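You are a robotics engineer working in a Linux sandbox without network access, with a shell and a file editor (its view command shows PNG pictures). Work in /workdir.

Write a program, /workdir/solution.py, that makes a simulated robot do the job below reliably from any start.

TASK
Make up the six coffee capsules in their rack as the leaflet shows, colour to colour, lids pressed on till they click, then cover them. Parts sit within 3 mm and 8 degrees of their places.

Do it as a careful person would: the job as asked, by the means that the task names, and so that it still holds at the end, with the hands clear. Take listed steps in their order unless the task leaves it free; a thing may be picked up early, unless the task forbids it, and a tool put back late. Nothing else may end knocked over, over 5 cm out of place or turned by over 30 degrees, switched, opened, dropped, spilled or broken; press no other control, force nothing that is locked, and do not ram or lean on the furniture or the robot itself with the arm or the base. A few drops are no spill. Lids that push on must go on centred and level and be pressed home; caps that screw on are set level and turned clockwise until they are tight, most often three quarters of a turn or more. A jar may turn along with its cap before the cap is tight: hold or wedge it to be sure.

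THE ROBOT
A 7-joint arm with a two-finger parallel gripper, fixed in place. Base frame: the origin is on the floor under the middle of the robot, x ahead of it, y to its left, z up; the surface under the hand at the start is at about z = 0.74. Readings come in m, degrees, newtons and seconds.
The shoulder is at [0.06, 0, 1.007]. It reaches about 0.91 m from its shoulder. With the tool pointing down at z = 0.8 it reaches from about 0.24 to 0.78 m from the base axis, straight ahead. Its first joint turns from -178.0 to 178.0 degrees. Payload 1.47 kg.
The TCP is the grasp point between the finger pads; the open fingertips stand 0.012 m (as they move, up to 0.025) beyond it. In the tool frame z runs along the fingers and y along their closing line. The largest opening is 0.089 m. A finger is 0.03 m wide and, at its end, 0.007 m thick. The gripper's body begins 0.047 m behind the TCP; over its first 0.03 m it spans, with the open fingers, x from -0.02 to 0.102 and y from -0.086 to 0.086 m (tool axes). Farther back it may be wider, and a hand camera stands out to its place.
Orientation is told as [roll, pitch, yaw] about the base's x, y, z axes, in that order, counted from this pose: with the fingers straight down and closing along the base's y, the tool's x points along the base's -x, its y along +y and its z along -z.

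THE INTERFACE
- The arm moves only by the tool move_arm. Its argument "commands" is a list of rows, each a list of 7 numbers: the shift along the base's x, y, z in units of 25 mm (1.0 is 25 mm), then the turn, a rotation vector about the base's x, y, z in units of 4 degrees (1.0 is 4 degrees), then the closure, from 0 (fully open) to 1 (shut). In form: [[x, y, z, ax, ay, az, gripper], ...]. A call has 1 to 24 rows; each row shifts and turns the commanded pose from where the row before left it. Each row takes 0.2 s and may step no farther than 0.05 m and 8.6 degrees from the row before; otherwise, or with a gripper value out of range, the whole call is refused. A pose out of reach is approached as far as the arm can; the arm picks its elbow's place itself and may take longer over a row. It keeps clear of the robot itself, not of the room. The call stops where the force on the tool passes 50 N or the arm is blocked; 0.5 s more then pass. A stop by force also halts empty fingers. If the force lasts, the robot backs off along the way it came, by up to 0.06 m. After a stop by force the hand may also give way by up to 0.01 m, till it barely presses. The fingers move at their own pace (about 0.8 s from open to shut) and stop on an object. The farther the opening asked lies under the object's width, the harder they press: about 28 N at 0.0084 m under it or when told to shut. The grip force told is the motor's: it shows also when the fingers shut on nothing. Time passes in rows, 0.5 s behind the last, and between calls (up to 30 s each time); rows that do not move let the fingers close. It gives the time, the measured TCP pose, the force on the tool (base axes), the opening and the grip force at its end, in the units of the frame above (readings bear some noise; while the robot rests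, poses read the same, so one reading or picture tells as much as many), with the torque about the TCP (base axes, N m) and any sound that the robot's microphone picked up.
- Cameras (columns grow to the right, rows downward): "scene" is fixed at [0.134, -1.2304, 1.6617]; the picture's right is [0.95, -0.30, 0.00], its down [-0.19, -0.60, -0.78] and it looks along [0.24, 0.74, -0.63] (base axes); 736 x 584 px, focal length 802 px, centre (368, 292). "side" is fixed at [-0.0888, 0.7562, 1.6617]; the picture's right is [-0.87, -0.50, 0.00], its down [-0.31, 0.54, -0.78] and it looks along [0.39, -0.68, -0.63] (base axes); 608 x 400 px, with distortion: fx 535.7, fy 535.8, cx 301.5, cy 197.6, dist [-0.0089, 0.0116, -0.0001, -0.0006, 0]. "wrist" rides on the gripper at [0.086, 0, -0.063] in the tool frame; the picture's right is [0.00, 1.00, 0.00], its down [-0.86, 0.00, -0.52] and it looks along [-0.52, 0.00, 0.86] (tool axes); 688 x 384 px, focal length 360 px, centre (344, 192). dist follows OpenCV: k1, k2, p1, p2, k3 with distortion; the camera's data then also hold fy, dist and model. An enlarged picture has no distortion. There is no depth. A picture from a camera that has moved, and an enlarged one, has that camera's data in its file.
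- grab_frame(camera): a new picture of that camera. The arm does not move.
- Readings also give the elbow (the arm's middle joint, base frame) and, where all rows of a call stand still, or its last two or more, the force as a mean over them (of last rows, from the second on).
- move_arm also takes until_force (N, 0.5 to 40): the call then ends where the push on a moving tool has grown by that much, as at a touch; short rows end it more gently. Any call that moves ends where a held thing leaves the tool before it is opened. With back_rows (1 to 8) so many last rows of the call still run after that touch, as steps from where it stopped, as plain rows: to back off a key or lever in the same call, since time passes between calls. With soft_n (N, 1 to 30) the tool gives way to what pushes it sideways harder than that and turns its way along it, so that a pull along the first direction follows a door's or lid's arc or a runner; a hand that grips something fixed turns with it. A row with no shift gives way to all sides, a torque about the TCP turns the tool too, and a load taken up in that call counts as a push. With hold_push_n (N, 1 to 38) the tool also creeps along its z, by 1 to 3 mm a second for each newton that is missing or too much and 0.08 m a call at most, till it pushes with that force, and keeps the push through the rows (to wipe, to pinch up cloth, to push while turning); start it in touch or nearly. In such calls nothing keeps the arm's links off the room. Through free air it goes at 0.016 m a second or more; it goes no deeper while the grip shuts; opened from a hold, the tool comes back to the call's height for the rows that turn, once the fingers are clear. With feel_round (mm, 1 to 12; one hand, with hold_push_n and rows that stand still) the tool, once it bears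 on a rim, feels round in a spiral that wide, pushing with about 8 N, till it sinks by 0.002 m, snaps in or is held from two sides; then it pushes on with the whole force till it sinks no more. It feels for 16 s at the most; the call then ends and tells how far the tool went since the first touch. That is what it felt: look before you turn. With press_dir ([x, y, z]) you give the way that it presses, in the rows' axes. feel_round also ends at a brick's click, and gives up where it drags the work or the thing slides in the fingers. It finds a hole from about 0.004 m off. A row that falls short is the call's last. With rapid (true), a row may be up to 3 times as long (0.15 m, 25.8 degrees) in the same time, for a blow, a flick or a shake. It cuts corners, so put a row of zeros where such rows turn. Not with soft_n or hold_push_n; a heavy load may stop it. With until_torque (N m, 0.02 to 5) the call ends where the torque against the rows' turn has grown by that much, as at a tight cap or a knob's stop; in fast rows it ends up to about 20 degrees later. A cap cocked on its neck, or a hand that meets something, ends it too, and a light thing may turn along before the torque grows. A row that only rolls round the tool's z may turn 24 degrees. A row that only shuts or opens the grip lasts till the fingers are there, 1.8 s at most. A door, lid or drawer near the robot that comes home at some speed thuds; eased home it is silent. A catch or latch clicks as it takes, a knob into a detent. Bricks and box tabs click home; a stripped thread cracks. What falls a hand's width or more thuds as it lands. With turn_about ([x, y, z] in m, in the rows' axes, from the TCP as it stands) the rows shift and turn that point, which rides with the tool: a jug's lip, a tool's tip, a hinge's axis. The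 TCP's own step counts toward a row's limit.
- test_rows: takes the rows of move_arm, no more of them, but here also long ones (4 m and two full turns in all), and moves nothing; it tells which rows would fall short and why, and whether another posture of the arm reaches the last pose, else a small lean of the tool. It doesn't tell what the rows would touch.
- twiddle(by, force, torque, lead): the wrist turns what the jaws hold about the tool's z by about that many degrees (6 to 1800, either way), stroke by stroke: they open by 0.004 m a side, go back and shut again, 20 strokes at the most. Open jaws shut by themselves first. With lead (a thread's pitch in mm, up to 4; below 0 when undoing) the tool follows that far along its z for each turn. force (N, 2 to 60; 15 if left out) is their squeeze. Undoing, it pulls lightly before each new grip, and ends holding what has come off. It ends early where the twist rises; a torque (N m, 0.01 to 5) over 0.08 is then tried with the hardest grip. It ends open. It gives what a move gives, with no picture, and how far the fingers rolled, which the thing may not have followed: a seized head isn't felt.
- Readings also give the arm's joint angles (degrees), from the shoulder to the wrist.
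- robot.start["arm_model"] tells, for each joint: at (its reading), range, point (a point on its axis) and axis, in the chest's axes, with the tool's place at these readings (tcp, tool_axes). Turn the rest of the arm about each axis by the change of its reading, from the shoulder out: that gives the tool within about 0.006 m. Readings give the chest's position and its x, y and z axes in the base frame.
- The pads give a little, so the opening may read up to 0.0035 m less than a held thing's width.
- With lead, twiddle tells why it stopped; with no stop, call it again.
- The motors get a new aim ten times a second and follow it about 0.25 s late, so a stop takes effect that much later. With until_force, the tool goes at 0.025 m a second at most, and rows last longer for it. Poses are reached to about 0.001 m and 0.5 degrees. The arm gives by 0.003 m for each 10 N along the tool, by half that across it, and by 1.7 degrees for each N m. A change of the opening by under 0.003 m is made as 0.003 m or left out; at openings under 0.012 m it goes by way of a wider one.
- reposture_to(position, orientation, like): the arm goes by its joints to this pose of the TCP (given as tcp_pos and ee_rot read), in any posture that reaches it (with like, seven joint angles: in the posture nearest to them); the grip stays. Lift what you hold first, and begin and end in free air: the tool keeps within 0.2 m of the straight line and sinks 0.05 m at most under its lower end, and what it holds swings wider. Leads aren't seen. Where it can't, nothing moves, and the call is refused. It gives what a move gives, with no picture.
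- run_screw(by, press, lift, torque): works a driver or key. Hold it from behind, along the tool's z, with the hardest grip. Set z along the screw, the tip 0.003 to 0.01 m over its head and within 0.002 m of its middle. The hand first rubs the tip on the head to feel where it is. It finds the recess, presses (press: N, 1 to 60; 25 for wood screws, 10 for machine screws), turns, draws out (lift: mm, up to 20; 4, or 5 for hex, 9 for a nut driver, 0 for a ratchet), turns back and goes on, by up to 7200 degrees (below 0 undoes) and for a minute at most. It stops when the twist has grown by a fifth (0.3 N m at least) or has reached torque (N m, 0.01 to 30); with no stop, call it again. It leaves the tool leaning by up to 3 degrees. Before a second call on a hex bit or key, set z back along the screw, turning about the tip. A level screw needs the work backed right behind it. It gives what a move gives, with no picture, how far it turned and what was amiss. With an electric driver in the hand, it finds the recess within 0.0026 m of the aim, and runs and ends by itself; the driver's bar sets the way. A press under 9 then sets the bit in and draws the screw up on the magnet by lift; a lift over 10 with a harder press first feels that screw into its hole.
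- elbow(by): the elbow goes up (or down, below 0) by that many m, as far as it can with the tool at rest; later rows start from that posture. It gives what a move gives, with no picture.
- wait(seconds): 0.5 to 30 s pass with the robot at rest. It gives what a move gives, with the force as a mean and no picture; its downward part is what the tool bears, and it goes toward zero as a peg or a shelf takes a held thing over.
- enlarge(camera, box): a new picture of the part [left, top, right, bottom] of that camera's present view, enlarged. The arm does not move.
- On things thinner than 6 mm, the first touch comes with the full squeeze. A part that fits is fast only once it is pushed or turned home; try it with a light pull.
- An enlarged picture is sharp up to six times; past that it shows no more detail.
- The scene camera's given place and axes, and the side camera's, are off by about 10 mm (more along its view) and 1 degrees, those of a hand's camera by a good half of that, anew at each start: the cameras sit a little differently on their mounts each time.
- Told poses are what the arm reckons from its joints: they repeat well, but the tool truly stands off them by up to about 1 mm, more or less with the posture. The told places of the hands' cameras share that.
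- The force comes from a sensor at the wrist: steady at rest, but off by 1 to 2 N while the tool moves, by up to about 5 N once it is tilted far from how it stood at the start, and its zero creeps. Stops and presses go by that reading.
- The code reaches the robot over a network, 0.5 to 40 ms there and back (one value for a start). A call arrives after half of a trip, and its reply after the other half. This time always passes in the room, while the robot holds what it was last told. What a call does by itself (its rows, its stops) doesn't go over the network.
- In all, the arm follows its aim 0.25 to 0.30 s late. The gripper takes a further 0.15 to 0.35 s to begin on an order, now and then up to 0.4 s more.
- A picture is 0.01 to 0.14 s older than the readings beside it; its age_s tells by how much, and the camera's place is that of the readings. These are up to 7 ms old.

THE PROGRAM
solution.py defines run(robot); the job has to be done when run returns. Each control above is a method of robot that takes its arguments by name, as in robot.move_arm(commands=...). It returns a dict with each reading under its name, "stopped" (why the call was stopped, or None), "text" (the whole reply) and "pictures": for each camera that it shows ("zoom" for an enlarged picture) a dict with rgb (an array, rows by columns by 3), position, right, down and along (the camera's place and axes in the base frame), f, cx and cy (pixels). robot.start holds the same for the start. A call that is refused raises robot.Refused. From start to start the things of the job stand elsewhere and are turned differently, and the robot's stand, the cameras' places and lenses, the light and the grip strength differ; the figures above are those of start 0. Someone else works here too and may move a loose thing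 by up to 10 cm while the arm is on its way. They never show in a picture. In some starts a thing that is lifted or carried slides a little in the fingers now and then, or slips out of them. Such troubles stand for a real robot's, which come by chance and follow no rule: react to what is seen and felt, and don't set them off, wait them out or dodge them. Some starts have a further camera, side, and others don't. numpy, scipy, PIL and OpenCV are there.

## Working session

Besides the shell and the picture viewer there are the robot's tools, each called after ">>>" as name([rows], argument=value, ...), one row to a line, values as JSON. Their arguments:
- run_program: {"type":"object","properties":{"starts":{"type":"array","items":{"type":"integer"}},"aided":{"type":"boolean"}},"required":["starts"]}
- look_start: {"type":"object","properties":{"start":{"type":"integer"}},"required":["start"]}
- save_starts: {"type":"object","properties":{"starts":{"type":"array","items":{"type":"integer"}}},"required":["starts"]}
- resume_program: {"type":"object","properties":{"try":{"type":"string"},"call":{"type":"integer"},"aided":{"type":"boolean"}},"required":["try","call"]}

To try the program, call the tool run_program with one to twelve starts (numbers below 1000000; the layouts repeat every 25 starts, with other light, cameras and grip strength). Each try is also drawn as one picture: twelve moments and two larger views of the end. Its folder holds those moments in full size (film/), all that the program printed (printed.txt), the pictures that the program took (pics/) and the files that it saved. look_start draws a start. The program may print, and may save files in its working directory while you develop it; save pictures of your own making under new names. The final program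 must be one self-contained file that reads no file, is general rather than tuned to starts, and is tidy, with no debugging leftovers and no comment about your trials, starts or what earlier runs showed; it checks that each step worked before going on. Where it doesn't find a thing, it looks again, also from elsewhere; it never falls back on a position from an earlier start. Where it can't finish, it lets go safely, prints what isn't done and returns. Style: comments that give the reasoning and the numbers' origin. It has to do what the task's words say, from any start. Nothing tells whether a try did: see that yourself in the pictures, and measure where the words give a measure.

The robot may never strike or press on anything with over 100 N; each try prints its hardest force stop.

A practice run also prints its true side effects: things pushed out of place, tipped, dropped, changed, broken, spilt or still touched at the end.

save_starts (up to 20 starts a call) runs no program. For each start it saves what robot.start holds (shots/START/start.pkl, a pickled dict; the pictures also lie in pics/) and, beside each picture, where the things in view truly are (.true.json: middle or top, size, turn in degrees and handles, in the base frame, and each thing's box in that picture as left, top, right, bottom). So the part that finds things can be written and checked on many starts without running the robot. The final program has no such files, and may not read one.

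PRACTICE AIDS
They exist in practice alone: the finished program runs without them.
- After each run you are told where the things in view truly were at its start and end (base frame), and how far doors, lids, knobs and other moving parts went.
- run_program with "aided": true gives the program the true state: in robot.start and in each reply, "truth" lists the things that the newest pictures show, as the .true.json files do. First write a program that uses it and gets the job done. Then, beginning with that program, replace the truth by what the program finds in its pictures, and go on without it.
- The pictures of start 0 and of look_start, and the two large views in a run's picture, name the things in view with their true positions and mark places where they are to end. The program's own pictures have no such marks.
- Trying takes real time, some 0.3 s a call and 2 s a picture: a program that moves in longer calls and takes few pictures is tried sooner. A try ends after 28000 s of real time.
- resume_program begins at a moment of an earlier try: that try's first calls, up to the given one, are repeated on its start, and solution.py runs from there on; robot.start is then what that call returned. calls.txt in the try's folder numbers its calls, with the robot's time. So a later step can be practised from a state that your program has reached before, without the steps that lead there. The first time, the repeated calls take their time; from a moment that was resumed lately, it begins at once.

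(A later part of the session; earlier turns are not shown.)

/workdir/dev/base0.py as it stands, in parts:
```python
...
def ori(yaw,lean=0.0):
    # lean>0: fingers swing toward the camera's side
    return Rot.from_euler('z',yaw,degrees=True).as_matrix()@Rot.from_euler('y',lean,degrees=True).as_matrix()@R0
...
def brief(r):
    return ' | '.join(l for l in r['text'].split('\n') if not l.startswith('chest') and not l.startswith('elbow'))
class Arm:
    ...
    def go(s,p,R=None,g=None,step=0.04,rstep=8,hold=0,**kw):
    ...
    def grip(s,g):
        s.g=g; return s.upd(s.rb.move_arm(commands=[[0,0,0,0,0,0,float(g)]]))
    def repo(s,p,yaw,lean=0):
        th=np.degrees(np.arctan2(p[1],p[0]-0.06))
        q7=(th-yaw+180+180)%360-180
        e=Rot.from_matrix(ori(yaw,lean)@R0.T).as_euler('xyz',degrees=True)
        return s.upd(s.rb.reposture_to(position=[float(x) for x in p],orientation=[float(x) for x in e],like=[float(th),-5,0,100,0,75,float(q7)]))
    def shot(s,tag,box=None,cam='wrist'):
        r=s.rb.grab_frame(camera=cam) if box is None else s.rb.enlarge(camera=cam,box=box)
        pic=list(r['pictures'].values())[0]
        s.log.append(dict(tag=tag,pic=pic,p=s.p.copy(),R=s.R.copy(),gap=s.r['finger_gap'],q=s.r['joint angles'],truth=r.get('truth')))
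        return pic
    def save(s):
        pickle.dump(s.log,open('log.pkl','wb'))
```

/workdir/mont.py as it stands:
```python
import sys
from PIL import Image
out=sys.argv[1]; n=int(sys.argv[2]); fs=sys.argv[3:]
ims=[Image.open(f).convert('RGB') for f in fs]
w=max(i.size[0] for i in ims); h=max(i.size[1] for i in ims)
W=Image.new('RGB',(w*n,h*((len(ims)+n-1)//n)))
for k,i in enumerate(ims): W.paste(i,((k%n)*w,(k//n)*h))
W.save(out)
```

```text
[0.1205 0.4459 1.12  ] 172.27086867580627 t: 11.1 | tcp_pos: [0.1213, 0.4462, 1.1196] | ee_rot: [0.0, 0.0, 172.5] | wrist_force: [0.0, 0.1, -0.1] | ft_torque: [-0.03, -0.01, 0.0] | finger_gap: 0.0888 | finger_force: 0.0 | joint angles: [26.2, -7.7, 51.4, 96.9, 6.0, 87.9, 84.7] | joints allow a turn about the tool's z of: [100.0, -260.0]

start 5: the program ran to its end; ended at 13 s after 14 calls; force stops 0; side effects: none; picture: runs/003_start5/film.png
truly, at the start (base frame, m): red capsule cup middle [0.461, 0.46, 0.753], turned -146.0 degrees; red coffee pad middle [0.19, 0.725, 0.749], turned -129.0 degrees; red capsule cup middle [0.154, 0.505, 0.753], turned -76.0 degrees; red coffee pad middle [0.149, 0.681, 0.749], turned -111.0 degrees; gold capsule cup middle [0.164, 0.418, 0.753], turned 92.0 degrees; gold coffee pad middle [0.024, 0.545, 0.749], turned -32.0 degrees; gold capsule cup middle [0.178, 0.62, 0.753], turned 101.0 degrees; gold coffee pad middle [0.203, 0.473, 0.749], turned -175.0 degrees; teal capsule cup middle [0.247, 0.409, 0.753], turned -24.0 degrees; teal coffee pad middle [0.08, 0.493, 0.749], turned 8.0 degrees; teal capsule cup middle [0.051, 0.6, 0.753], turned 137.0 degrees; teal coffee pad middle [0.258, 0.523, 0.749], turned 54.0 degrees; clear cover middle [0.74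, 0.095, 0.769], turned -108.0 degrees; red capsule lid middle [0.586, 0.287, 0.745], turned -72.0 degrees; red capsule lid middle [0.321, 0.228, 0.745], turned 22.0 degrees; gold capsule lid middle [0.447, 0.147, 0.745], turned 20.0 degrees
truly, at the end (base frame, m): red capsule cup middle [0.461, 0.46, 0.753], turned -146.0 degrees; red coffee pad middle [0.19, 0.725, 0.749], turned -129.0 degrees; red capsule cup middle [0.154, 0.505, 0.753], turned -76.0 degrees; red coffee pad middle [0.149, 0.681, 0.749], turned -111.0 degrees; gold capsule cup middle [0.164, 0.418, 0.753], turned 92.0 degrees; gold coffee pad middle [0.024, 0.545, 0.749], turned -32.0 degrees; gold capsule cup middle [0.178, 0.62, 0.753], turned 101.0 degrees; gold coffee pad middle [0.203, 0.473, 0.749], turned -175.0 degrees; teal capsule cup middle [0.247, 0.409, 0.753], turned -24.0 degrees; teal coffee pad middle [0.08, 0.493, 0.749], turned 8.0 degrees; teal capsule cup middle [0.051, 0.6, 0.753], turned 137.0 degrees; teal coffee pad middle [0.258, 0.523, 0.749], turned 54.0 degrees; clear cover middle [0.74, 0.095, 0.769], turned -108.0 degrees; red capsule lid middle [0.586, 0.287, 0.745], turned -72.0 degrees; red capsule lid middle [0.321, 0.228, 0.745], turned 22.0 degrees; gold capsule lid middle [0.447, 0.147, 0.745], turned 20.0 degrees
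[ 0.4902 -0.1319  1.12  ] 72.95308197143842 t: 4.3 | tcp_pos: [0.4902, -0.1322, 1.1199] | ee_rot: [-0.1, -0.3, 73.1] | wrist_force: [0.1, -0.1, -0.1] | ft_torque: [0.01, 0.0, 0.0] | finger_gap: 0.0888 | finger_force: 0.0 | joint angles: [-17.4, -4.7, 0.2, 97.1, 0.3, 87.6, 89.7]
[0.5094 0.0232 1.12  ] 92.95308197143842 t: 5.7 | tcp_pos: [0.5096, 0.0239, 1.1201] | ee_rot: [0.1, 0.5, 92.7] | wrist_force: [0.3, 0.0, 0.0] | ft_torque: [-0.01, 0.03, 0.0] | finger_gap: 0.0888 | finger_force: 0.0 | joint angles: [-7.5, -4.6, 10.2, 96.8, 0.4, 87.8, 90.0] | joints allow a turn about the tool's z of: [80.0, -260.0]
[0.4744 0.1755 1.12  ] 112.95308197143842 t: 7.1 | tcp_pos: [0.4737, 0.1753, 1.1194] | ee_rot: [0.1, 0.1, 113.2] | wrist_force: [0.4, -0.1, 0.1] | ft_torque: [0.03, 0.04, 0.01] | finger_gap: 0.0888 | finger_force: 0.0 | joint angles: [2.1, -5.0, 19.7, 97.1, 1.5, 87.7, 88.4] | joints allow a turn about the tool's z of: [80.0, -260.0]
[0.3894 0.3066 1.12  ] 132.95308197143842 t: 8.5 | tcp_pos: [0.39, 0.3057, 1.1202] | ee_rot: [0.0, -0.1, 132.5] | wrist_force: [0.4, 0.0, 0.2] | ft_torque: [-0.02, 0.05, 0.0] | finger_gap: 0.0888 | finger_force: 0.1 | joint angles: [11.4, -5.4, 29.4, 96.9, 2.7, 87.8, 88.1] | joints allow a turn about the tool's z of: [90.0, -260.0]
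[0.2646 0.4008 1.12  ] 152.95308197143842 t: 9.9 | tcp_pos: [0.265, 0.4015, 1.1204] | ee_rot: [0.1, 0.0, 153.3] | wrist_force: [0.3, -0.2, 0.1] | ft_torque: [0.02, 0.01, 0.0] | finger_gap: 0.0888 | finger_force: 0.1 | joint angles: [20.9, -5.8, 39.3, 96.6, 3.6, 88.0, 86.6] | joints allow a turn about the tool's z of: [90.0, -260.0]
[0.1152 0.4466 1.12  ] 172.95308197143842 t: 11.3 | tcp_pos: [0.1149, 0.446, 1.1203] | ee_rot: [-0.1, 0.0, 172.8] | wrist_force: [0.4, -0.1, -0.1] | ft_torque: [0.03, 0.06, 0.01] | finger_gap: 0.0888 | finger_force: 0.1 | joint angles: [29.9, -7.6, 48.8, 97.1, 5.7, 87.8, 85.4] | joints allow a turn about the tool's z of: [100.0, -260.0]
[-0.0409  0.4385  1.12  ] 192.95308197143842 t: 12.6 | tcp_pos: [-0.0404, 0.4389, 1.1202] | ee_rot: [-0.1, 0.1, -167.1] | wrist_force: [0.2, 0.3, -0.1] | ft_torque: [-0.05, 0.02, 0.01] | finger_gap: 0.0888 | finger_force: 0.0 | joint angles: [38.5, -9.7, 58.3, 96.9, 8.1, 88.2, 83.2] | joints allow a turn about the tool's z of: [30.0, -260.0]

start 6: the program ran to its end; ended at 11 s after 12 calls; force stops 0; side effects: none; picture: runs/003_start6/film.png
truly, at the start (base frame, m): red capsule cup middle [0.224, 0.351, 0.753], turned -98.0 degrees; red coffee pad middle [0.352, 0.509, 0.749], turned 33.0 degrees; red capsule cup middle [0.302, 0.568, 0.753], turned -15.0 degrees; red coffee pad middle [0.106, 0.466, 0.749], turned -171.0 degrees; gold capsule cup middle [0.35, 0.8, 0.753], turned 33.0 degrees; gold coffee pad middle [0.263, 0.466, 0.749], turned -19.0 degrees; gold capsule cup middle [0.08, 0.716, 0.753], turned -103.0 degrees; gold coffee pad middle [0.256, 0.402, 0.749], turned -51.0 degrees; teal capsule cup middle [0.321, 0.249, 0.753], turned 10.0 degrees; teal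 coffee pad middle [0.115, 0.597, 0.749], turned 156.0 degrees; teal capsule cup middle [0.279, 0.667, 0.753], turned 74.0 degrees; teal coffee pad middle [0.252, 0.726, 0.749], turned 132.0 degrees; clear cover middle [0.616, 0.25, 0.769], turned -137.0 degrees; red capsule lid middle [0.412, 0.233, 0.745], turned 14.0 degrees; red capsule lid middle [0.773, 0.15, 0.745], turned -37.0 degrees; gold capsule lid middle [0.492, 0.121, 0.745], turned 125.0 degrees
truly, at the end (base frame, m): red capsule cup middle [0.224, 0.351, 0.753], turned -98.0 degrees; red coffee pad middle [0.352, 0.509, 0.749], turned 33.0 degrees; red capsule cup middle [0.302, 0.568, 0.753], turned -15.0 degrees; red coffee pad middle [0.106, 0.466, 0.749], turned -171.0 degrees; gold capsule cup middle [0.35, 0.8, 0.753], turned 33.0 degrees; gold coffee pad middle [0.263, 0.466, 0.749], turned -19.0 degrees; gold capsule cup middle [0.08, 0.716, 0.753], turned -103.0 degrees; gold coffee pad middle [0.256, 0.402, 0.749], turned -51.0 degrees; teal capsule cup middle [0.321, 0.249, 0.753], turned 10.0 degrees; teal coffee pad middle [0.115, 0.597, 0.749], turned 156.0 degrees; teal capsule cup middle [0.279, 0.667, 0.753], turned 74.0 degrees; teal coffee pad middle [0.252, 0.726, 0.749], turned 132.0 degrees; clear cover middle [0.616, 0.25, 0.769], turned -137.0 degrees; red capsule lid middle [0.412, 0.233, 0.745], turned 14.0 degrees; red capsule lid middle [0.773, 0.15, 0.745], turned -37.0 degrees; gold capsule lid middle [0.492, 0.121, 0.745], turned 125.0 degrees
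[ 0.4983 -0.1021  1.12  ] 76.8805579789605 t: 4.5 | tcp_pos: [0.4983, -0.1027, 1.1196] | ee_rot: [0.3, -0.2, 77.0] | wrist_force: [-0.1, 0.2, 0.0] | ft_torque: [-0.02, -0.01, 0.0] | finger_gap: 0.0887 | finger_force: 0.1 | joint angles: [-4.1, -4.5, -8.6, 96.7, -0.5, 88.0, 90.3]
[0.5068 0.0539 1.12  ] 96.8805579789605 t: 5.9 | tcp_pos: [0.5063, 0.0551, 1.1205] | ee_rot: [-0.2, 0.3, 96.6] | wrist_force: [0.4, 0.1, -0.3] | ft_torque: [-0.01, 0.05, 0.0] | finger_gap: 0.0887 | finger_force: 0.1 | joint angles: [5.2, -4.9, 1.9, 97.2, -0.2, 87.5, 90.5] | joints allow a turn about the tool's z of: [80.0, -260.0]
[0.4614 0.2035 1.12  ] 116.8805579789605 t: 7.3 | tcp_pos: [0.4615, 0.2027, 1.1201] | ee_rot: [-0.3, 0.0, 117.1] | wrist_force: [0.0, 0.2, 0.0] | ft_torque: [-0.01, 0.01, 0.0] | finger_gap: 0.0887 | finger_force: 0.0 | joint angles: [14.2, -5.0, 11.8, 97.3, 1.1, 87.4, 88.8] | joints allow a turn about the tool's z of: [80.0, -260.0]
[0.3676 0.3285 1.12  ] 136.8805579789605 t: 8.7 | tcp_pos: [0.3677, 0.3285, 1.1203] | ee_rot: [0.1, -0.1, 136.9] | wrist_force: [0.0, 0.1, -0.4] | ft_torque: [-0.01, 0.0, 0.01] | finger_gap: 0.0887 | finger_force: 0.1 | joint angles: [23.4, -4.8, 22.0, 96.7, 1.9, 87.9, 88.4] | joints allow a turn about the tool's z of: [80.0, -260.0]
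[0.2367 0.4139 1.12  ] 156.8805579789605 t: 10.1 | tcp_pos: [0.2361, 0.4143, 1.1191] | ee_rot: [0.1, 0.0, 156.8] | wrist_force: [0.3, 0.1, 0.1] | ft_torque: [-0.02, 0.04, 0.0] | finger_gap: 0.0887 | finger_force: 0.1 | joint angles: [32.5, -5.5, 32.2, 97.0, 2.9, 87.7, 87.8] | joints allow a turn about the tool's z of: [90.0, -260.0]
[0.0845 0.4493 1.12  ] 176.8805579789605 t: 11.5 | tcp_pos: [0.0852, 0.4488, 1.1204] | ee_rot: [0.1, 0.2, 177.0] | wrist_force: [0.1, 0.0, 0.0] | ft_torque: [0.0, 0.01, -0.01] | finger_gap: 0.0887 | finger_force: 0.1 | joint angles: [41.3, -6.4, 42.3, 96.9, 4.1, 88.0, 86.3] | joints allow a turn about the tool's z of: [90.0, -260.0]

start 7: the program ran to its end; ended at 14 s after 14 calls; force stops 0; side effects: none; picture: runs/003_start7/film.png
truly, at the start (base frame, m): red capsule cup middle [0.221, 0.372, 0.753], turned 68.0 degrees; red coffee pad middle [0.167, 0.328, 0.749], turned 162.0 degrees; red capsule cup middle [0.235, 0.567, 0.753], turned 77.0 degrees; red coffee pad middle [0.291, 0.537, 0.749], turned 41.0 degrees; gold capsule cup middle [0.37, 0.193, 0.753], turned 9.0 degrees; gold coffee pad middle [0.366, 0.483, 0.749], turned -46.0 degrees; gold capsule cup middle [0.415, 0.673, 0.753], turned 66.0 degrees; gold coffee pad middle [0.475, 0.44, 0.749], turned -33.0 degrees; teal capsule cup middle [0.427, 0.496, 0.753], turned -172.0 degrees; teal coffee pad middle [0.161, 0.472, 0.749], turned -36.0 degrees; teal capsule cup middle [0.099, 0.66, 0.753], turned -78.0 degrees; teal coffee pad middle [0.2, 0.431, 0.749], turned -63.0 degrees; clear cover middle [0.8, 0.187, 0.769], turned 116.0 degrees; red capsule lid middle [0.568, 0.031, 0.745], turned -100.0 degrees; red capsule lid middle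 [0.273, 0.235, 0.745], turned 176.0 degrees; gold capsule lid middle [0.487, 0.047, 0.745], turned 158.0 degrees
truly, at the end (base frame, m): red capsule cup middle [0.221, 0.372, 0.753], turned 68.0 degrees; red coffee pad middle [0.167, 0.328, 0.749], turned 162.0 degrees; red capsule cup middle [0.235, 0.567, 0.753], turned 77.0 degrees; red coffee pad middle [0.291, 0.537, 0.749], turned 41.0 degrees; gold capsule cup middle [0.37, 0.193, 0.753], turned 9.0 degrees; gold coffee pad middle [0.366, 0.483, 0.749], turned -46.0 degrees; gold capsule cup middle [0.415, 0.673, 0.753], turned 66.0 degrees; gold coffee pad middle [0.475, 0.44, 0.749], turned -33.0 degrees; teal capsule cup middle [0.427, 0.496, 0.753], turned -172.0 degrees; teal coffee pad middle [0.161, 0.472, 0.749], turned -36.0 degrees; teal capsule cup middle [0.099, 0.66, 0.753], turned -78.0 degrees; teal coffee pad middle [0.2, 0.431, 0.749], turned -63.0 degrees; clear cover middle [0.8, 0.187, 0.769], turned 116.0 degrees; red capsule lid middle [0.568, 0.031, 0.745], turned -100.0 degrees; red capsule lid middle [0.273, 0.235, 0.745], turned 176.0 degrees; gold capsule lid middle [0.487, 0.047, 0.745], turned 158.0 degrees
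[ 0.4787 -0.165   1.12  ] 68.49206560941359 t: 5.2 | tcp_pos: [0.4784, -0.1651, 1.12] | ee_rot: [-0.1, -0.2, 68.4] | wrist_force: [0.1, 0.0, -0.3] | ft_torque: [0.0, 0.02, 0.0] | finger_gap: 0.0887 | finger_force: 0.0 | joint angles: [-14.8, -4.8, -6.4, 97.2, -0.3, 87.5, 90.4]
[ 0.5098 -0.0118  1.12  ] 88.49206560941359 t: 6.7 | tcp_pos: [0.5103, -0.0115, 1.1201] | ee_rot: [-0.1, 0.6, 88.3] | wrist_force: [0.6, 0.1, 0.0] | ft_torque: [-0.01, 0.08, 0.0] | finger_gap: 0.0887 | finger_force: 0.1 | joint angles: [-5.2, -4.6, 3.8, 96.9, -0.3, 87.6, 90.3] | joints allow a turn about the tool's z of: [80.0, -260.0]
[0.4868 0.1427 1.12  ] 108.49206560941359 t: 8.1 | tcp_pos: [0.4861, 0.1425, 1.1196] | ee_rot: [0.1, -0.3, 108.8] | wrist_force: [-0.1, -0.5, -0.4] | ft_torque: [0.07, -0.01, 0.0] | finger_gap: 0.0887 | finger_force: 0.0 | joint angles: [4.1, -4.7, 13.4, 96.9, 1.4, 87.8, 88.6] | joints allow a turn about the tool's z of: [80.0, -260.0]
[0.4122 0.2801 1.12  ] 128.4920656094136 t: 9.6 | tcp_pos: [0.4123, 0.2795, 1.1203] | ee_rot: [0.2, -0.1, 128.5] | wrist_force: [0.1, -0.3, -0.5] | ft_torque: [0.04, 0.02, 0.01] | finger_gap: 0.0887 | finger_force: 0.1 | joint angles: [13.5, -4.9, 23.4, 96.6, 2.0, 88.1, 88.3] | joints allow a turn about the tool's z of: [90.0, -260.0]
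[0.2952 0.3837 1.12  ] 148.4920656094136 t: 11.0 | tcp_pos: [0.2948, 0.3841, 1.1203] | ee_rot: [-0.1, 0.1, 148.6] | wrist_force: [-0.3, -0.3, -0.6] | ft_torque: [0.05, -0.04, 0.0] | finger_gap: 0.0887 | finger_force: 0.0 | joint angles: [16.3, -6.2, 39.4, 96.9, 3.8, 87.7, 86.8] | joints allow a turn about the tool's z of: [90.0, -260.0]
[0.1498 0.441  1.12  ] 168.4920656094136 t: 12.5 | tcp_pos: [0.1503, 0.4411, 1.119] | ee_rot: [-0.1, -0.2, 168.2] | wrist_force: [0.3, -1.1, -0.4] | ft_torque: [0.13, 0.04, 0.0] | finger_gap: 0.0887 | finger_force: 0.1 | joint angles: [25.3, -7.4, 48.8, 97.1, 5.8, 87.7, 85.4] | joints allow a turn about the tool's z of: [100.0, -260.0]
[-0.0065  0.4451  1.12  ] 188.4920656094136 t: 13.9 | tcp_pos: [-0.0064, 0.4453, 1.1205] | ee_rot: [0.0, 0.3, -171.7] | wrist_force: [0.1, -0.2, -0.2] | ft_torque: [0.04, -0.01, 0.0] | finger_gap: 0.0887 | finger_force: 0.1 | joint angles: [34.1, -9.5, 58.4, 96.7, 7.8, 88.3, 83.6] | joints allow a turn about the tool's z of: [70.0, -260.0]

start 8: the program ran to its end; ended at 14 s after 12 calls; force stops 0; side effects: none; picture: runs/003_start8/film.png
truly, at the start (base frame, m): red capsule cup middle [0.392, 0.51, 0.753], turned 54.0 degrees; red coffee pad middle [0.464, 0.573, 0.749], turned -30.0 degrees; red capsule cup middle [0.29, 0.472, 0.753], turned -126.0 degrees; red coffee pad middle [0.302, 0.66, 0.749], turned -57.0 degrees; gold capsule cup middle [0.338, 0.415, 0.753], turned -135.0 degrees; gold coffee pad middle [0.308, 0.372, 0.749], turned -40.0 degrees; gold capsule cup middle [0.31, 0.745, 0.753], turned 110.0 degrees; gold coffee pad middle [0.198, 0.465, 0.749], turned 96.0 degrees; teal capsule cup middle [0.209, 0.687, 0.753], turned 38.0 degrees;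 teal coffee pad middle [0.258, 0.397, 0.749], turned -51.0 degrees; teal capsule cup middle [0.237, 0.332, 0.753], turned 96.0 degrees; teal coffee pad middle [0.358, 0.614, 0.749], turned -2.0 degrees; clear cover middle [0.67, 0.226, 0.769], turned 52.0 degrees; red capsule lid middle [0.622, 0.017, 0.745], turned -123.0 degrees; red capsule lid middle [0.623, 0.409, 0.745], turned 123.0 degrees; gold capsule lid middle [0.566, 0.124, 0.745], turned 142.0 degrees
truly, at the end (base frame, m): red capsule cup middle [0.392, 0.51, 0.753], turned 54.0 degrees; red coffee pad middle [0.464, 0.573, 0.749], turned -30.0 degrees; red capsule cup middle [0.29, 0.472, 0.753], turned -126.0 degrees; red coffee pad middle [0.302, 0.66, 0.749], turned -57.0 degrees; gold capsule cup middle [0.338, 0.415, 0.753], turned -135.0 degrees; gold coffee pad middle [0.308, 0.372, 0.749], turned -40.0 degrees; gold capsule cup middle [0.31, 0.745, 0.753], turned 110.0 degrees; gold coffee pad middle [0.198, 0.465, 0.749], turned 96.0 degrees; teal capsule cup middle [0.209, 0.687, 0.753], turned 38.0 degrees; teal coffee pad middle [0.258, 0.397, 0.749], turned -51.0 degrees; teal capsule cup middle [0.237, 0.332, 0.753], turned 96.0 degrees; teal coffee pad middle [0.358, 0.614, 0.749], turned -2.0 degrees; clear cover middle [0.67, 0.226, 0.769], turned 52.0 degrees; red capsule lid middle [0.622, 0.017, 0.745], turned -123.0 degrees; red capsule lid middle [0.623, 0.409, 0.745], turned 123.0 degrees; gold capsule lid middle [0.566, 0.124, 0.745], turned 142.0 degrees
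[ 0.4734 -0.1778  1.12  ] 66.73261803075042 t: 5.4 | tcp_pos: [0.4736, -0.1777, 1.1197] | ee_rot: [-0.2, -0.2, 66.7] | wrist_force: [-0.4, 0.3, 0.0] | ft_torque: [-0.04, -0.06, 0.0] | finger_gap: 0.089 | finger_force: 0.1 | joint angles: [-17.0, -4.9, -6.0, 97.3, -0.3, 87.3, 90.3]
[ 0.5093 -0.0256  1.12  ] 86.73261803075042 t: 6.8 | tcp_pos: [0.5093, -0.0257, 1.1208] | ee_rot: [0.2, 0.5, 86.9] | wrist_force: [-0.6, 0.2, 0.2] | ft_torque: [-0.02, -0.1, 0.0] | finger_gap: 0.089 | finger_force: 0.1 | joint angles: [-7.3, -4.4, 4.1, 96.5, -0.2, 88.1, 89.9] | joints allow a turn about the tool's z of: [80.0, -260.0]
[0.4909 0.1296 1.12  ] 106.73261803075042 t: 9.0 | tcp_pos: [0.4912, 0.1282, 1.1197] | ee_rot: [-0.2, -0.3, 106.7] | wrist_force: [-0.4, 0.2, -0.1] | ft_torque: [-0.03, -0.06, 0.01] | finger_gap: 0.089 | finger_force: 0.2 | joint angles: [1.9, -5.0, 13.6, 97.4, 1.5, 87.3, 88.7] | joints allow a turn about the tool's z of: [80.0, -260.0]
[0.4206 0.2691 1.12  ] 126.73261803075042 t: 11.2 | tcp_pos: [0.4199, 0.2706, 1.1207] | ee_rot: [0.1, 0.2, 126.5] | wrist_force: [-0.2, 0.0, 0.1] | ft_torque: [0.0, -0.01, 0.0] | finger_gap: 0.089 | finger_force: 0.1 | joint angles: [11.6, -4.9, 23.9, 96.6, 1.8, 88.0, 88.8] | joints allow a turn about the tool's z of: [90.0, -260.0]
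[0.3068 0.3763 1.12  ] 146.73261803075042 t: 12.7 | tcp_pos: [0.3076, 0.3752, 1.1192] | ee_rot: [0.2, 0.0, 146.8] | wrist_force: [-0.2, 0.2, -0.6] | ft_torque: [-0.04, -0.03, 0.0] | finger_gap: 0.089 | finger_force: 0.2 | joint angles: [15.2, -6.0, 38.6, 97.0, 3.7, 87.9, 86.7] | joints allow a turn about the tool's z of: [90.0, -260.0]
[0.1633 0.438  1.12  ] 166.73261803075042 t: 14.1 | tcp_pos: [0.1627, 0.4385, 1.1197] | ee_rot: [0.1, -0.2, 166.5] | wrist_force: [0.1, 0.2, 0.0] | ft_torque: [-0.03, 0.03, 0.01] | finger_gap: 0.089 | finger_force: 0.1 | joint angles: [24.5, -7.0, 48.3, 96.8, 5.5, 88.0, 85.8] | joints allow a turn about the tool's z of: [100.0, -260.0]

start 9: the program ran to its end; ended at 15 s after 14 calls; force stops 0; side effects: none; picture: runs/003_start9/film.png
truly, at the start (base frame, m): red capsule cup middle [0.387, 0.506, 0.753], turned -23.0 degrees; red coffee pad middle [0.466, 0.365, 0.749], turned -121.0 degrees; red capsule cup middle [0.394, 0.415, 0.753], turned 119.0 degrees; red coffee pad middle [0.592, 0.232, 0.749], turned 173.0 degrees; gold capsule cup middle [0.394, 0.211, 0.753], turned 84.0 degrees; gold coffee pad middle [0.33, -0.034, 0.749], turned 161.0 degrees; gold capsule cup middle [0.364, 0.084, 0.753], turned -139.0 degrees; gold coffee pad middle [0.535, 0.46, 0.749], turned 140.0 degrees; teal capsule cup middle [0.623, 0.094, 0.753], turned 26.0 degrees; teal coffee pad middle [0.618, 0.306, 0.749], turned -140.0 degrees; teal capsule cup middle [0.433, 0.287, 0.753], turned -77.0 degrees; teal coffee pad middle [0.585, 0.393, 0.749], turned -29.0 degrees; clear cover middle [0.67, -0.211, 0.769], turned -84.0 degrees; red capsule lid middle [0.518, -0.225, 0.745], turned 63.0 degrees; red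 capsule lid middle [0.33, 0.199, 0.745], turned -76.0 degrees; gold capsule lid middle [0.467, -0.148, 0.745], turned 137.0 degrees
truly, at the end (base frame, m): red capsule cup middle [0.387, 0.506, 0.753], turned -23.0 degrees; red coffee pad middle [0.466, 0.365, 0.749], turned -121.0 degrees; red capsule cup middle [0.394, 0.415, 0.753], turned 119.0 degrees; red coffee pad middle [0.592, 0.232, 0.749], turned 173.0 degrees; gold capsule cup middle [0.394, 0.211, 0.753], turned 84.0 degrees; gold coffee pad middle [0.33, -0.034, 0.749], turned 161.0 degrees; gold capsule cup middle [0.364, 0.084, 0.753], turned -139.0 degrees; gold coffee pad middle [0.535, 0.46, 0.749], turned 140.0 degrees; teal capsule cup middle [0.623, 0.094, 0.753], turned 26.0 degrees; teal coffee pad middle [0.618, 0.306, 0.749], turned -140.0 degrees; teal capsule cup middle [0.433, 0.287, 0.753], turned -77.0 degrees; teal coffee pad middle [0.585, 0.393, 0.749], turned -29.0 degrees; clear cover middle [0.67, -0.211, 0.769], turned -84.0 degrees; red capsule lid middle [0.518, -0.225, 0.745], turned 63.0 degrees; red capsule lid middle [0.33, 0.199, 0.745], turned -76.0 degrees; gold capsule lid middle [0.467, -0.148, 0.745], turned 137.0 degrees
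[ 0.3422 -0.3505  1.12  ] 38.836665497143414 t: 5.0 | tcp_pos: [0.3422, -0.3505, 1.1202] | ee_rot: [0.1, 0.1, 38.9] | wrist_force: [-0.5, 0.2, 0.2] | ft_torque: [-0.04, -0.06, 0.0] | finger_gap: 0.0888 | finger_force: 0.0 | joint angles: [-40.2, -4.7, -10.3, 96.9, -0.9, 87.8, 90.7]
[ 0.4451 -0.2329  1.12  ] 58.836665497143414 t: 7.1 | tcp_pos: [0.4448, -0.234, 1.1194] | ee_rot: [-0.3, -0.3, 58.8] | wrist_force: [-0.3, 0.5, 0.3] | ft_torque: [-0.08, -0.05, 0.0] | finger_gap: 0.0888 | finger_force: 0.0 | joint angles: [-30.5, -4.9, -0.9, 97.3, 0.3, 87.2, 89.8] | joints allow a turn about the tool's z of: [80.0, -260.0]
[ 0.5015 -0.0871  1.12  ] 78.83666549714341 t: 8.4 | tcp_pos: [0.5016, -0.0863, 1.1213] | ee_rot: [0.0, 0.5, 78.6] | wrist_force: [0.0, 0.4, 0.2] | ft_torque: [-0.06, 0.0, 0.01] | finger_gap: 0.0888 | finger_force: 0.0 | joint angles: [-20.3, -4.6, 9.0, 96.7, 0.2, 87.9, 90.0] | joints allow a turn about the tool's z of: [80.0, -260.0]
[0.5047 0.0691 1.12  ] 98.83666549714341 t: 9.8 | tcp_pos: [0.5047, 0.0691, 1.1199] | ee_rot: [0.1, -0.2, 99.1] | wrist_force: [0.0, 0.1, 0.3] | ft_torque: [-0.02, -0.02, 0.0] | finger_gap: 0.0888 | finger_force: 0.0 | joint angles: [-10.5, -4.8, 18.1, 96.8, 1.7, 87.8, 88.4] | joints allow a turn about the tool's z of: [80.0, -260.0]
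[0.4542 0.217  1.12  ] 118.83666549714341 t: 11.1 | tcp_pos: [0.4545, 0.2169, 1.1197] | ee_rot: [0.2, -0.2, 118.7] | wrist_force: [-0.7, 0.1, 0.1] | ft_torque: [0.0, -0.11, 0.0] | finger_gap: 0.0888 | finger_force: 0.0 | joint angles: [-0.7, -5.1, 27.6, 96.8, 2.6, 87.9, 88.0] | joints allow a turn about the tool's z of: [90.0, -260.0]
[0.3562 0.3388 1.12  ] 138.83666549714343 t: 12.6 | tcp_pos: [0.3555, 0.3395, 1.1206] | ee_rot: [0.0, 0.0, 139.0] | wrist_force: [-0.2, 0.3, 0.3] | ft_torque: [-0.04, -0.04, 0.0] | finger_gap: 0.0888 | finger_force: 0.0 | joint angles: [8.9, -5.9, 37.4, 96.8, 3.5, 88.0, 87.0] | joints allow a turn about the tool's z of: [90.0, -260.0]
[0.2225 0.4196 1.12  ] 158.83666549714343 t: 14.7 | tcp_pos: [0.2237, 0.4196, 1.1199] | ee_rot: [0.0, 0.0, 158.9] | wrist_force: [-0.2, 0.3, 0.5] | ft_torque: [-0.05, -0.03, 0.0] | finger_gap: 0.0888 | finger_force: 0.1 | joint angles: [18.1, -6.8, 46.8, 96.8, 5.0, 87.9, 85.6] | joints allow a turn about the tool's z of: [100.0, -260.0]

start 10: the program ran to its end; ended at 14 s after 14 calls; force stops 0; side effects: none; picture: runs/003_start10/film.png
truly, at the start (base frame, m): red capsule cup middle [0.571, 0.373, 0.753], turned 31.0 degrees; red coffee pad middle [0.298, 0.279, 0.749], turned -64.0 degrees; red capsule cup middle [0.241, 0.418, 0.753], turned 151.0 degrees; red coffee pad middle [0.062, 0.449, 0.749], turned 91.0 degrees; gold capsule cup middle [0.354, 0.353, 0.753], turned 7.0 degrees; gold coffee pad middle [0.129, 0.389, 0.749], turned -69.0 degrees; gold capsule cup middle [0.263, 0.531, 0.753], turned 102.0 degrees; gold coffee pad middle [0.514, 0.467, 0.749], turned -151.0 degrees; teal capsule cup middle [0.376, 0.521, 0.753], turned -85.0 degrees; teal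 coffee pad middle [0.163, 0.47, 0.749], turned 162.0 degrees; teal capsule cup middle [0.28, 0.373, 0.753], turned 151.0 degrees; teal coffee pad middle [0.403, 0.589, 0.749], turned 76.0 degrees; clear cover middle [0.81, 0.171, 0.769], turned -59.0 degrees; red capsule lid middle [0.644, 0.29, 0.745], turned -108.0 degrees; red capsule lid middle [0.634, 0.093, 0.745], turned 93.0 degrees; gold capsule lid middle [0.418, 0.082, 0.745], turned -120.0 degrees
truly, at the end (base frame, m): red capsule cup middle [0.571, 0.373, 0.753], turned 31.0 degrees; red coffee pad middle [0.298, 0.279, 0.749], turned -64.0 degrees; red capsule cup middle [0.241, 0.418, 0.753], turned 151.0 degrees; red coffee pad middle [0.062, 0.449, 0.749], turned 91.0 degrees; gold capsule cup middle [0.354, 0.353, 0.753], turned 7.0 degrees; gold coffee pad middle [0.129, 0.389, 0.749], turned -69.0 degrees; gold capsule cup middle [0.263, 0.531, 0.753], turned 102.0 degrees; gold coffee pad middle [0.514, 0.467, 0.749], turned -151.0 degrees; teal capsule cup middle [0.376, 0.521, 0.753], turned -85.0 degrees; teal coffee pad middle [0.163, 0.47, 0.749], turned 162.0 degrees; teal capsule cup middle [0.28, 0.373, 0.753], turned 151.0 degrees; teal coffee pad middle [0.403, 0.589, 0.749], turned 76.0 degrees; clear cover middle [0.81, 0.171, 0.769], turned -59.0 degrees; red capsule lid middle [0.644, 0.29, 0.745], turned -108.0 degrees; red capsule lid middle [0.634, 0.093, 0.745], turned 93.0 degrees; gold capsule lid middle [0.418, 0.082, 0.745], turned -120.0 degrees
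[ 0.493  -0.1225  1.12  ] 74.20314035355966 t: 5.2 | tcp_pos: [0.4932, -0.1226, 1.1197] | ee_rot: [0.1, -0.1, 74.0] | wrist_force: [0.1, 0.2, -0.7] | ft_torque: [-0.03, 0.02, 0.0] | finger_gap: 0.0888 | finger_force: 0.0 | joint angles: [-13.0, -4.5, -2.7, 96.9, -0.1, 87.8, 90.3]
[0.5088 0.033  1.12  ] 94.20314035355966 t: 6.6 | tcp_pos: [0.5083, 0.0335, 1.1204] | ee_rot: [0.1, 0.3, 94.5] | wrist_force: [0.3, -0.4, -0.3] | ft_torque: [0.07, 0.04, -0.01] | finger_gap: 0.0888 | finger_force: 0.0 | joint angles: [-3.4, -4.6, 7.4, 96.8, 0.3, 87.9, 89.5] | joints allow a turn about the tool's z of: [80.0, -260.0]
[0.4704 0.1845 1.12  ] 114.20314035355966 t: 8.0 | tcp_pos: [0.4703, 0.1846, 1.1199] | ee_rot: [-0.1, -0.1, 114.0] | wrist_force: [0.1, 0.7, -0.8] | ft_torque: [-0.08, 0.02, 0.0] | finger_gap: 0.0888 | finger_force: 0.1 | joint angles: [6.0, -5.0, 17.1, 97.1, 1.6, 87.6, 88.9] | joints allow a turn about the tool's z of: [80.0, -260.0]
[0.3826 0.3137 1.12  ] 134.20314035355966 t: 9.4 | tcp_pos: [0.3833, 0.313, 1.1193] | ee_rot: [-0.1, -0.1, 134.4] | wrist_force: [0.1, 0.4, -0.4] | ft_torque: [-0.06, 0.01, -0.01] | finger_gap: 0.0888 | finger_force: 0.1 | joint angles: [15.3, -5.4, 26.9, 97.2, 2.5, 87.6, 87.6] | joints allow a turn about the tool's z of: [90.0, -260.0]
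[0.2558 0.4052 1.12  ] 154.20314035355966 t: 10.8 | tcp_pos: [0.2555, 0.4052, 1.121] | ee_rot: [0.0, 0.1, 154.1] | wrist_force: [0.3, 0.1, -0.3] | ft_torque: [-0.01, 0.03, 0.0] | finger_gap: 0.0888 | finger_force: 0.1 | joint angles: [24.6, -5.9, 37.0, 96.7, 3.4, 88.0, 87.3] | joints allow a turn about the tool's z of: [90.0, -260.0]
[0.1055 0.4477 1.12  ] 174.20314035355966 t: 12.2 | tcp_pos: [0.1056, 0.4477, 1.1198] | ee_rot: [0.1, 0.1, 174.4] | wrist_force: [0.3, 0.0, -0.4] | ft_torque: [0.02, 0.04, 0.0] | finger_gap: 0.0888 | finger_force: 0.0 | joint angles: [28.3, -7.7, 51.4, 96.9, 5.9, 88.0, 84.9] | joints allow a turn about the tool's z of: [100.0, -260.0]
[-0.0504  0.4362  1.12  ] 194.20314035355966 t: 13.6 | tcp_pos: [-0.0504, 0.4359, 1.1203] | ee_rot: [0.1, 0.1, -166.0] | wrist_force: [0.5, -0.2, -0.6] | ft_torque: [0.04, 0.06, -0.01] | finger_gap: 0.0888 | finger_force: 0.1 | joint angles: [36.9, -10.5, 60.5, 96.8, 9.0, 88.5, 82.7] | joints allow a turn about the tool's z of: [10.0, -260.0]

start 11: the program ran to its end; ended at 12 s after 14 calls; force stops 0; side effects: none; picture: runs/003_start11/film.png
truly, at the start (base frame, m): red capsule cup middle [0.47, 0.2, 0.753], turned -46.0 degrees; red coffee pad middle [0.547, 0.226, 0.749], turned -19.0 degrees; red capsule cup middle [0.401, 0.145, 0.753], turned -18.0 degrees; red coffee pad middle [0.371, 0.376, 0.749], turned 33.0 degrees; gold capsule cup middle [0.616, 0.396, 0.753], turned -73.0 degrees; gold coffee pad middle [0.372, -0.112, 0.749], turned 67.0 degrees; gold capsule cup middle [0.358, 0.015, 0.753], turned 146.0 degrees; gold coffee pad middle [0.671, 0.211, 0.749], turned -50.0 degrees; teal capsule cup middle [0.513, 0.509, 0.753], turned 53.0 degrees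; teal coffee pad middle [0.607, 0.168, 0.749], turned -1.0 degrees; teal capsule cup middle [0.796, 0.27, 0.753], turned 169.0 degrees; teal coffee pad middle [0.541, 0.386, 0.749], turned -127.0 degrees; clear cover middle [0.638, -0.354, 0.769], turned 113.0 degrees; red capsule lid middle [0.472, -0.192, 0.745], turned -59.0 degrees; red capsule lid middle [0.397, -0.259, 0.745], turned 157.0 degrees; gold capsule lid middle [0.49, -0.3, 0.745], turned -7.0 degrees
truly, at the end (base frame, m): red capsule cup middle [0.47, 0.2, 0.753], turned -46.0 degrees; red coffee pad middle [0.547, 0.226, 0.749], turned -19.0 degrees; red capsule cup middle [0.401, 0.145, 0.753], turned -18.0 degrees; red coffee pad middle [0.371, 0.376, 0.749], turned 33.0 degrees; gold capsule cup middle [0.616, 0.396, 0.753], turned -73.0 degrees; gold coffee pad middle [0.372, -0.112, 0.749], turned 67.0 degrees; gold capsule cup middle [0.358, 0.015, 0.753], turned 146.0 degrees; gold coffee pad middle [0.671, 0.211, 0.749], turned -50.0 degrees; teal capsule cup middle [0.513, 0.509, 0.753], turned 53.0 degrees; teal coffee pad middle [0.607, 0.168, 0.749], turned -1.0 degrees; teal capsule cup middle [0.796, 0.27, 0.753], turned 169.0 degrees; teal coffee pad middle [0.541, 0.386, 0.749], turned -127.0 degrees; clear cover middle [0.638, -0.354, 0.769], turned 113.0 degrees; red capsule lid middle [0.472, -0.192, 0.745], turned -59.0 degrees; red capsule lid middle [0.397, -0.259, 0.745], turned 157.0 degrees; gold capsule lid middle [0.49, -0.3, 0.745], turned -7.0 degrees
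[ 0.2675 -0.3993  1.12  ] 27.456065456171473 t: 2.1 | tcp_pos: [0.2672, -0.3992, 1.1195] | ee_rot: [0.0, 0.1, 27.3] | wrist_force: [-0.1, -0.1, -0.1] | ft_torque: [0.01, 0.0, 0.01] | finger_gap: 0.0888 | finger_force: 0.1 | joint angles: [-63.2, -4.7, 0.7, 97.1, 0.0, 87.6, 90.1]
[ 0.3915 -0.3043  1.12  ] 47.45606545617147 t: 3.5 | tcp_pos: [0.3919, -0.305, 1.1209] | ee_rot: [-0.1, 0.1, 47.8] | wrist_force: [0.1, 0.2, 0.0] | ft_torque: [-0.03, 0.01, 0.01] | finger_gap: 0.0888 | finger_force: 0.1 | joint angles: [-52.7, -4.6, 9.6, 96.8, 0.7, 87.7, 89.0] | joints allow a turn about the tool's z of: [80.0, -260.0]
[ 0.4756 -0.1725  1.12  ] 67.45606545617147 t: 5.6 | tcp_pos: [0.4748, -0.1723, 1.1197] | ee_rot: [-0.2, -0.4, 67.1] | wrist_force: [0.4, -0.1, -0.3] | ft_torque: [0.02, 0.05, 0.0] | finger_gap: 0.0888 | finger_force: 0.0 | joint angles: [-42.4, -5.2, 18.3, 97.4, 2.0, 87.4, 88.7] | joints allow a turn about the tool's z of: [80.0, -260.0]
[ 0.5096 -0.02    1.12  ] 87.45606545617147 t: 7.2 | tcp_pos: [0.5095, -0.02, 1.1201] | ee_rot: [0.2, 0.3, 87.8] | wrist_force: [0.0, 0.1, -0.2] | ft_torque: [-0.02, 0.01, 0.01] | finger_gap: 0.0888 | finger_force: 0.0 | joint angles: [-31.6, -5.1, 27.4, 96.7, 2.1, 87.9, 87.8] | joints allow a turn about the tool's z of: [90.0, -260.0]
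[0.4893 0.135  1.12  ] 107.45606545617147 t: 9.3 | tcp_pos: [0.4896, 0.1343, 1.1201] | ee_rot: [0.1, -0.4, 107.3] | wrist_force: [-0.1, -0.3, 0.1] | ft_torque: [0.04, -0.02, -0.01] | finger_gap: 0.0888 | finger_force: 0.1 | joint angles: [-21.3, -5.7, 36.0, 96.8, 3.7, 87.9, 87.1] | joints allow a turn about the tool's z of: [90.0, -260.0]
[0.4172 0.2737 1.12  ] 127.45606545617147 t: 10.6 | tcp_pos: [0.4176, 0.2746, 1.1202] | ee_rot: [0.0, 0.4, 127.6] | wrist_force: [-0.1, -0.1, 0.2] | ft_torque: [0.02, -0.01, -0.01] | finger_gap: 0.0888 | finger_force: 0.0 | joint angles: [-11.0, -6.5, 45.3, 96.7, 4.2, 87.9, 86.3] | joints allow a turn about the tool's z of: [90.0, -260.0]
[0.3021 0.3793 1.12  ] 147.45606545617147 t: 12.0 | tcp_pos: [0.3021, 0.3792, 1.1198] | ee_rot: [0.1, 0.0, 147.2] | wrist_force: [0.9, -0.4, -0.1] | ft_torque: [0.07, 0.1, 0.01] | finger_gap: 0.0888 | finger_force: 0.0 | joint angles: [-5.2, -9.1, 56.9, 96.8, 7.5, 88.3, 83.9] | joints allow a turn about the tool's z of: [100.0, -260.0]
```

```bash
cd /workdir; ls runs/003_start0 runs/003_start0/pics | head -20; python3 mont.py /tmp/a.png 3 $(ls runs/003_start0/pics/*wrist.png | tail -7 | head -6) $(ls runs/003_start6/pics/*wrist.png | tail -6)
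```

```text
runs/003_start0:
calls.txt
film
film.png
log.pkl
pics
printed.txt
solution.py

runs/003_start0/pics:
000_scene.json
000_scene.png
000_side.json
000_side.png
000_wrist.json
000_wrist.png
002_wrist.json
002_wrist.png
004_wrist.json
004_wrist.png
```

View /tmp/a.png

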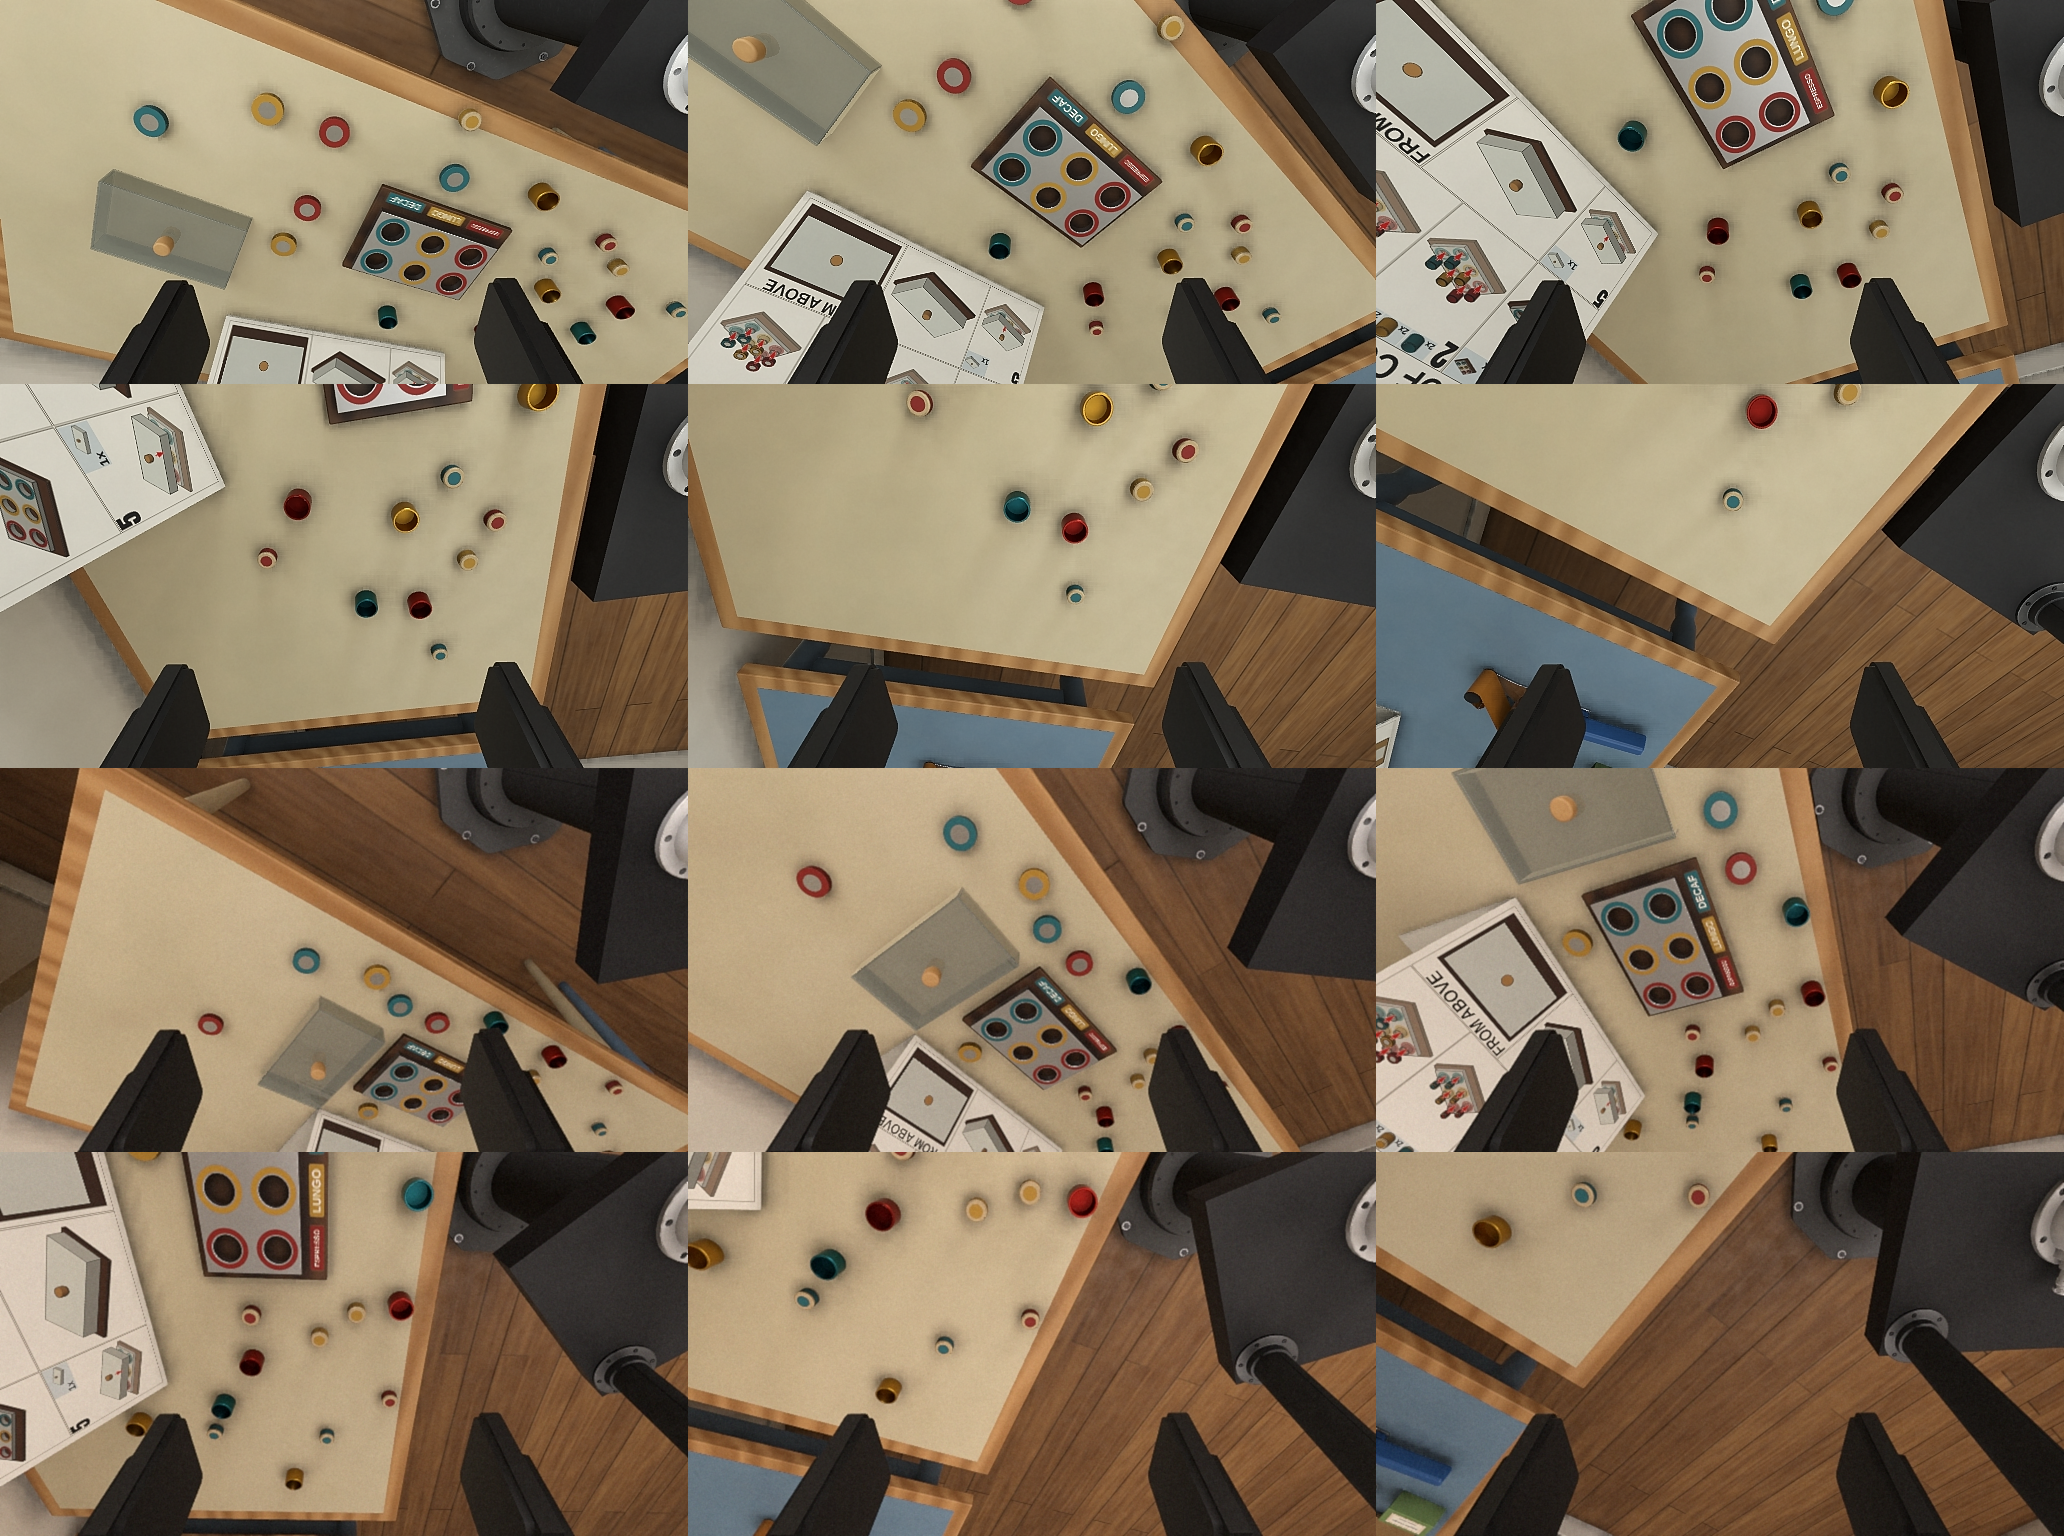

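```bash
cd /workdir/dev; cat > ex2.py <<'E'
def run(robot):
    a=Arm(robot); out=open('out.txt','w')
    c=np.array([0.455,-0.217])
    a.repo([c[0],c[1],0.95],180)
    for yaw,z,off,lean in [(180,0.88,0.0,0),(180,0.84,0.0,0),(135,0.86,0.0,0),(90,0.86,0.0,0),(45,0.86,0,0),(90,0.9,0,-20),(180,0.9,0,-25),(225,0.86,0,0),(270,0.86,0,0),(270,0.86,0,20),(180,0.95,0,0)]:
        r=a.go([c[0],c[1],z],ori(yaw,lean)); print(brief(r),file=out)
        a.shot('rack'); a.shot('rackz',box=[172,60,516,252])
    # fingertip reach
    a.go([0.43,-0.49,0.85],ori(130))
    a.go([0.43,-0.49,0.79],ori(130))
    for g in [0,0.2,0.35,0.45,0.55,0.63,0.72,0.8,0.9,1.0]:
        r=a.grip(g); print('grip',g,brief(r),file=out)
        a.shot('fingers')
        r=a.go([0.43,-0.49,0.74],ori(130),step=0.003,until_force=3); print('touch',r['stopped'],brief(r),file=out)
        r=a.go([0.43,-0.49,0.775],ori(130))
    a.save()
E
cat base0.py ex2.py > ../solution.py
```

```text
(no output)
```

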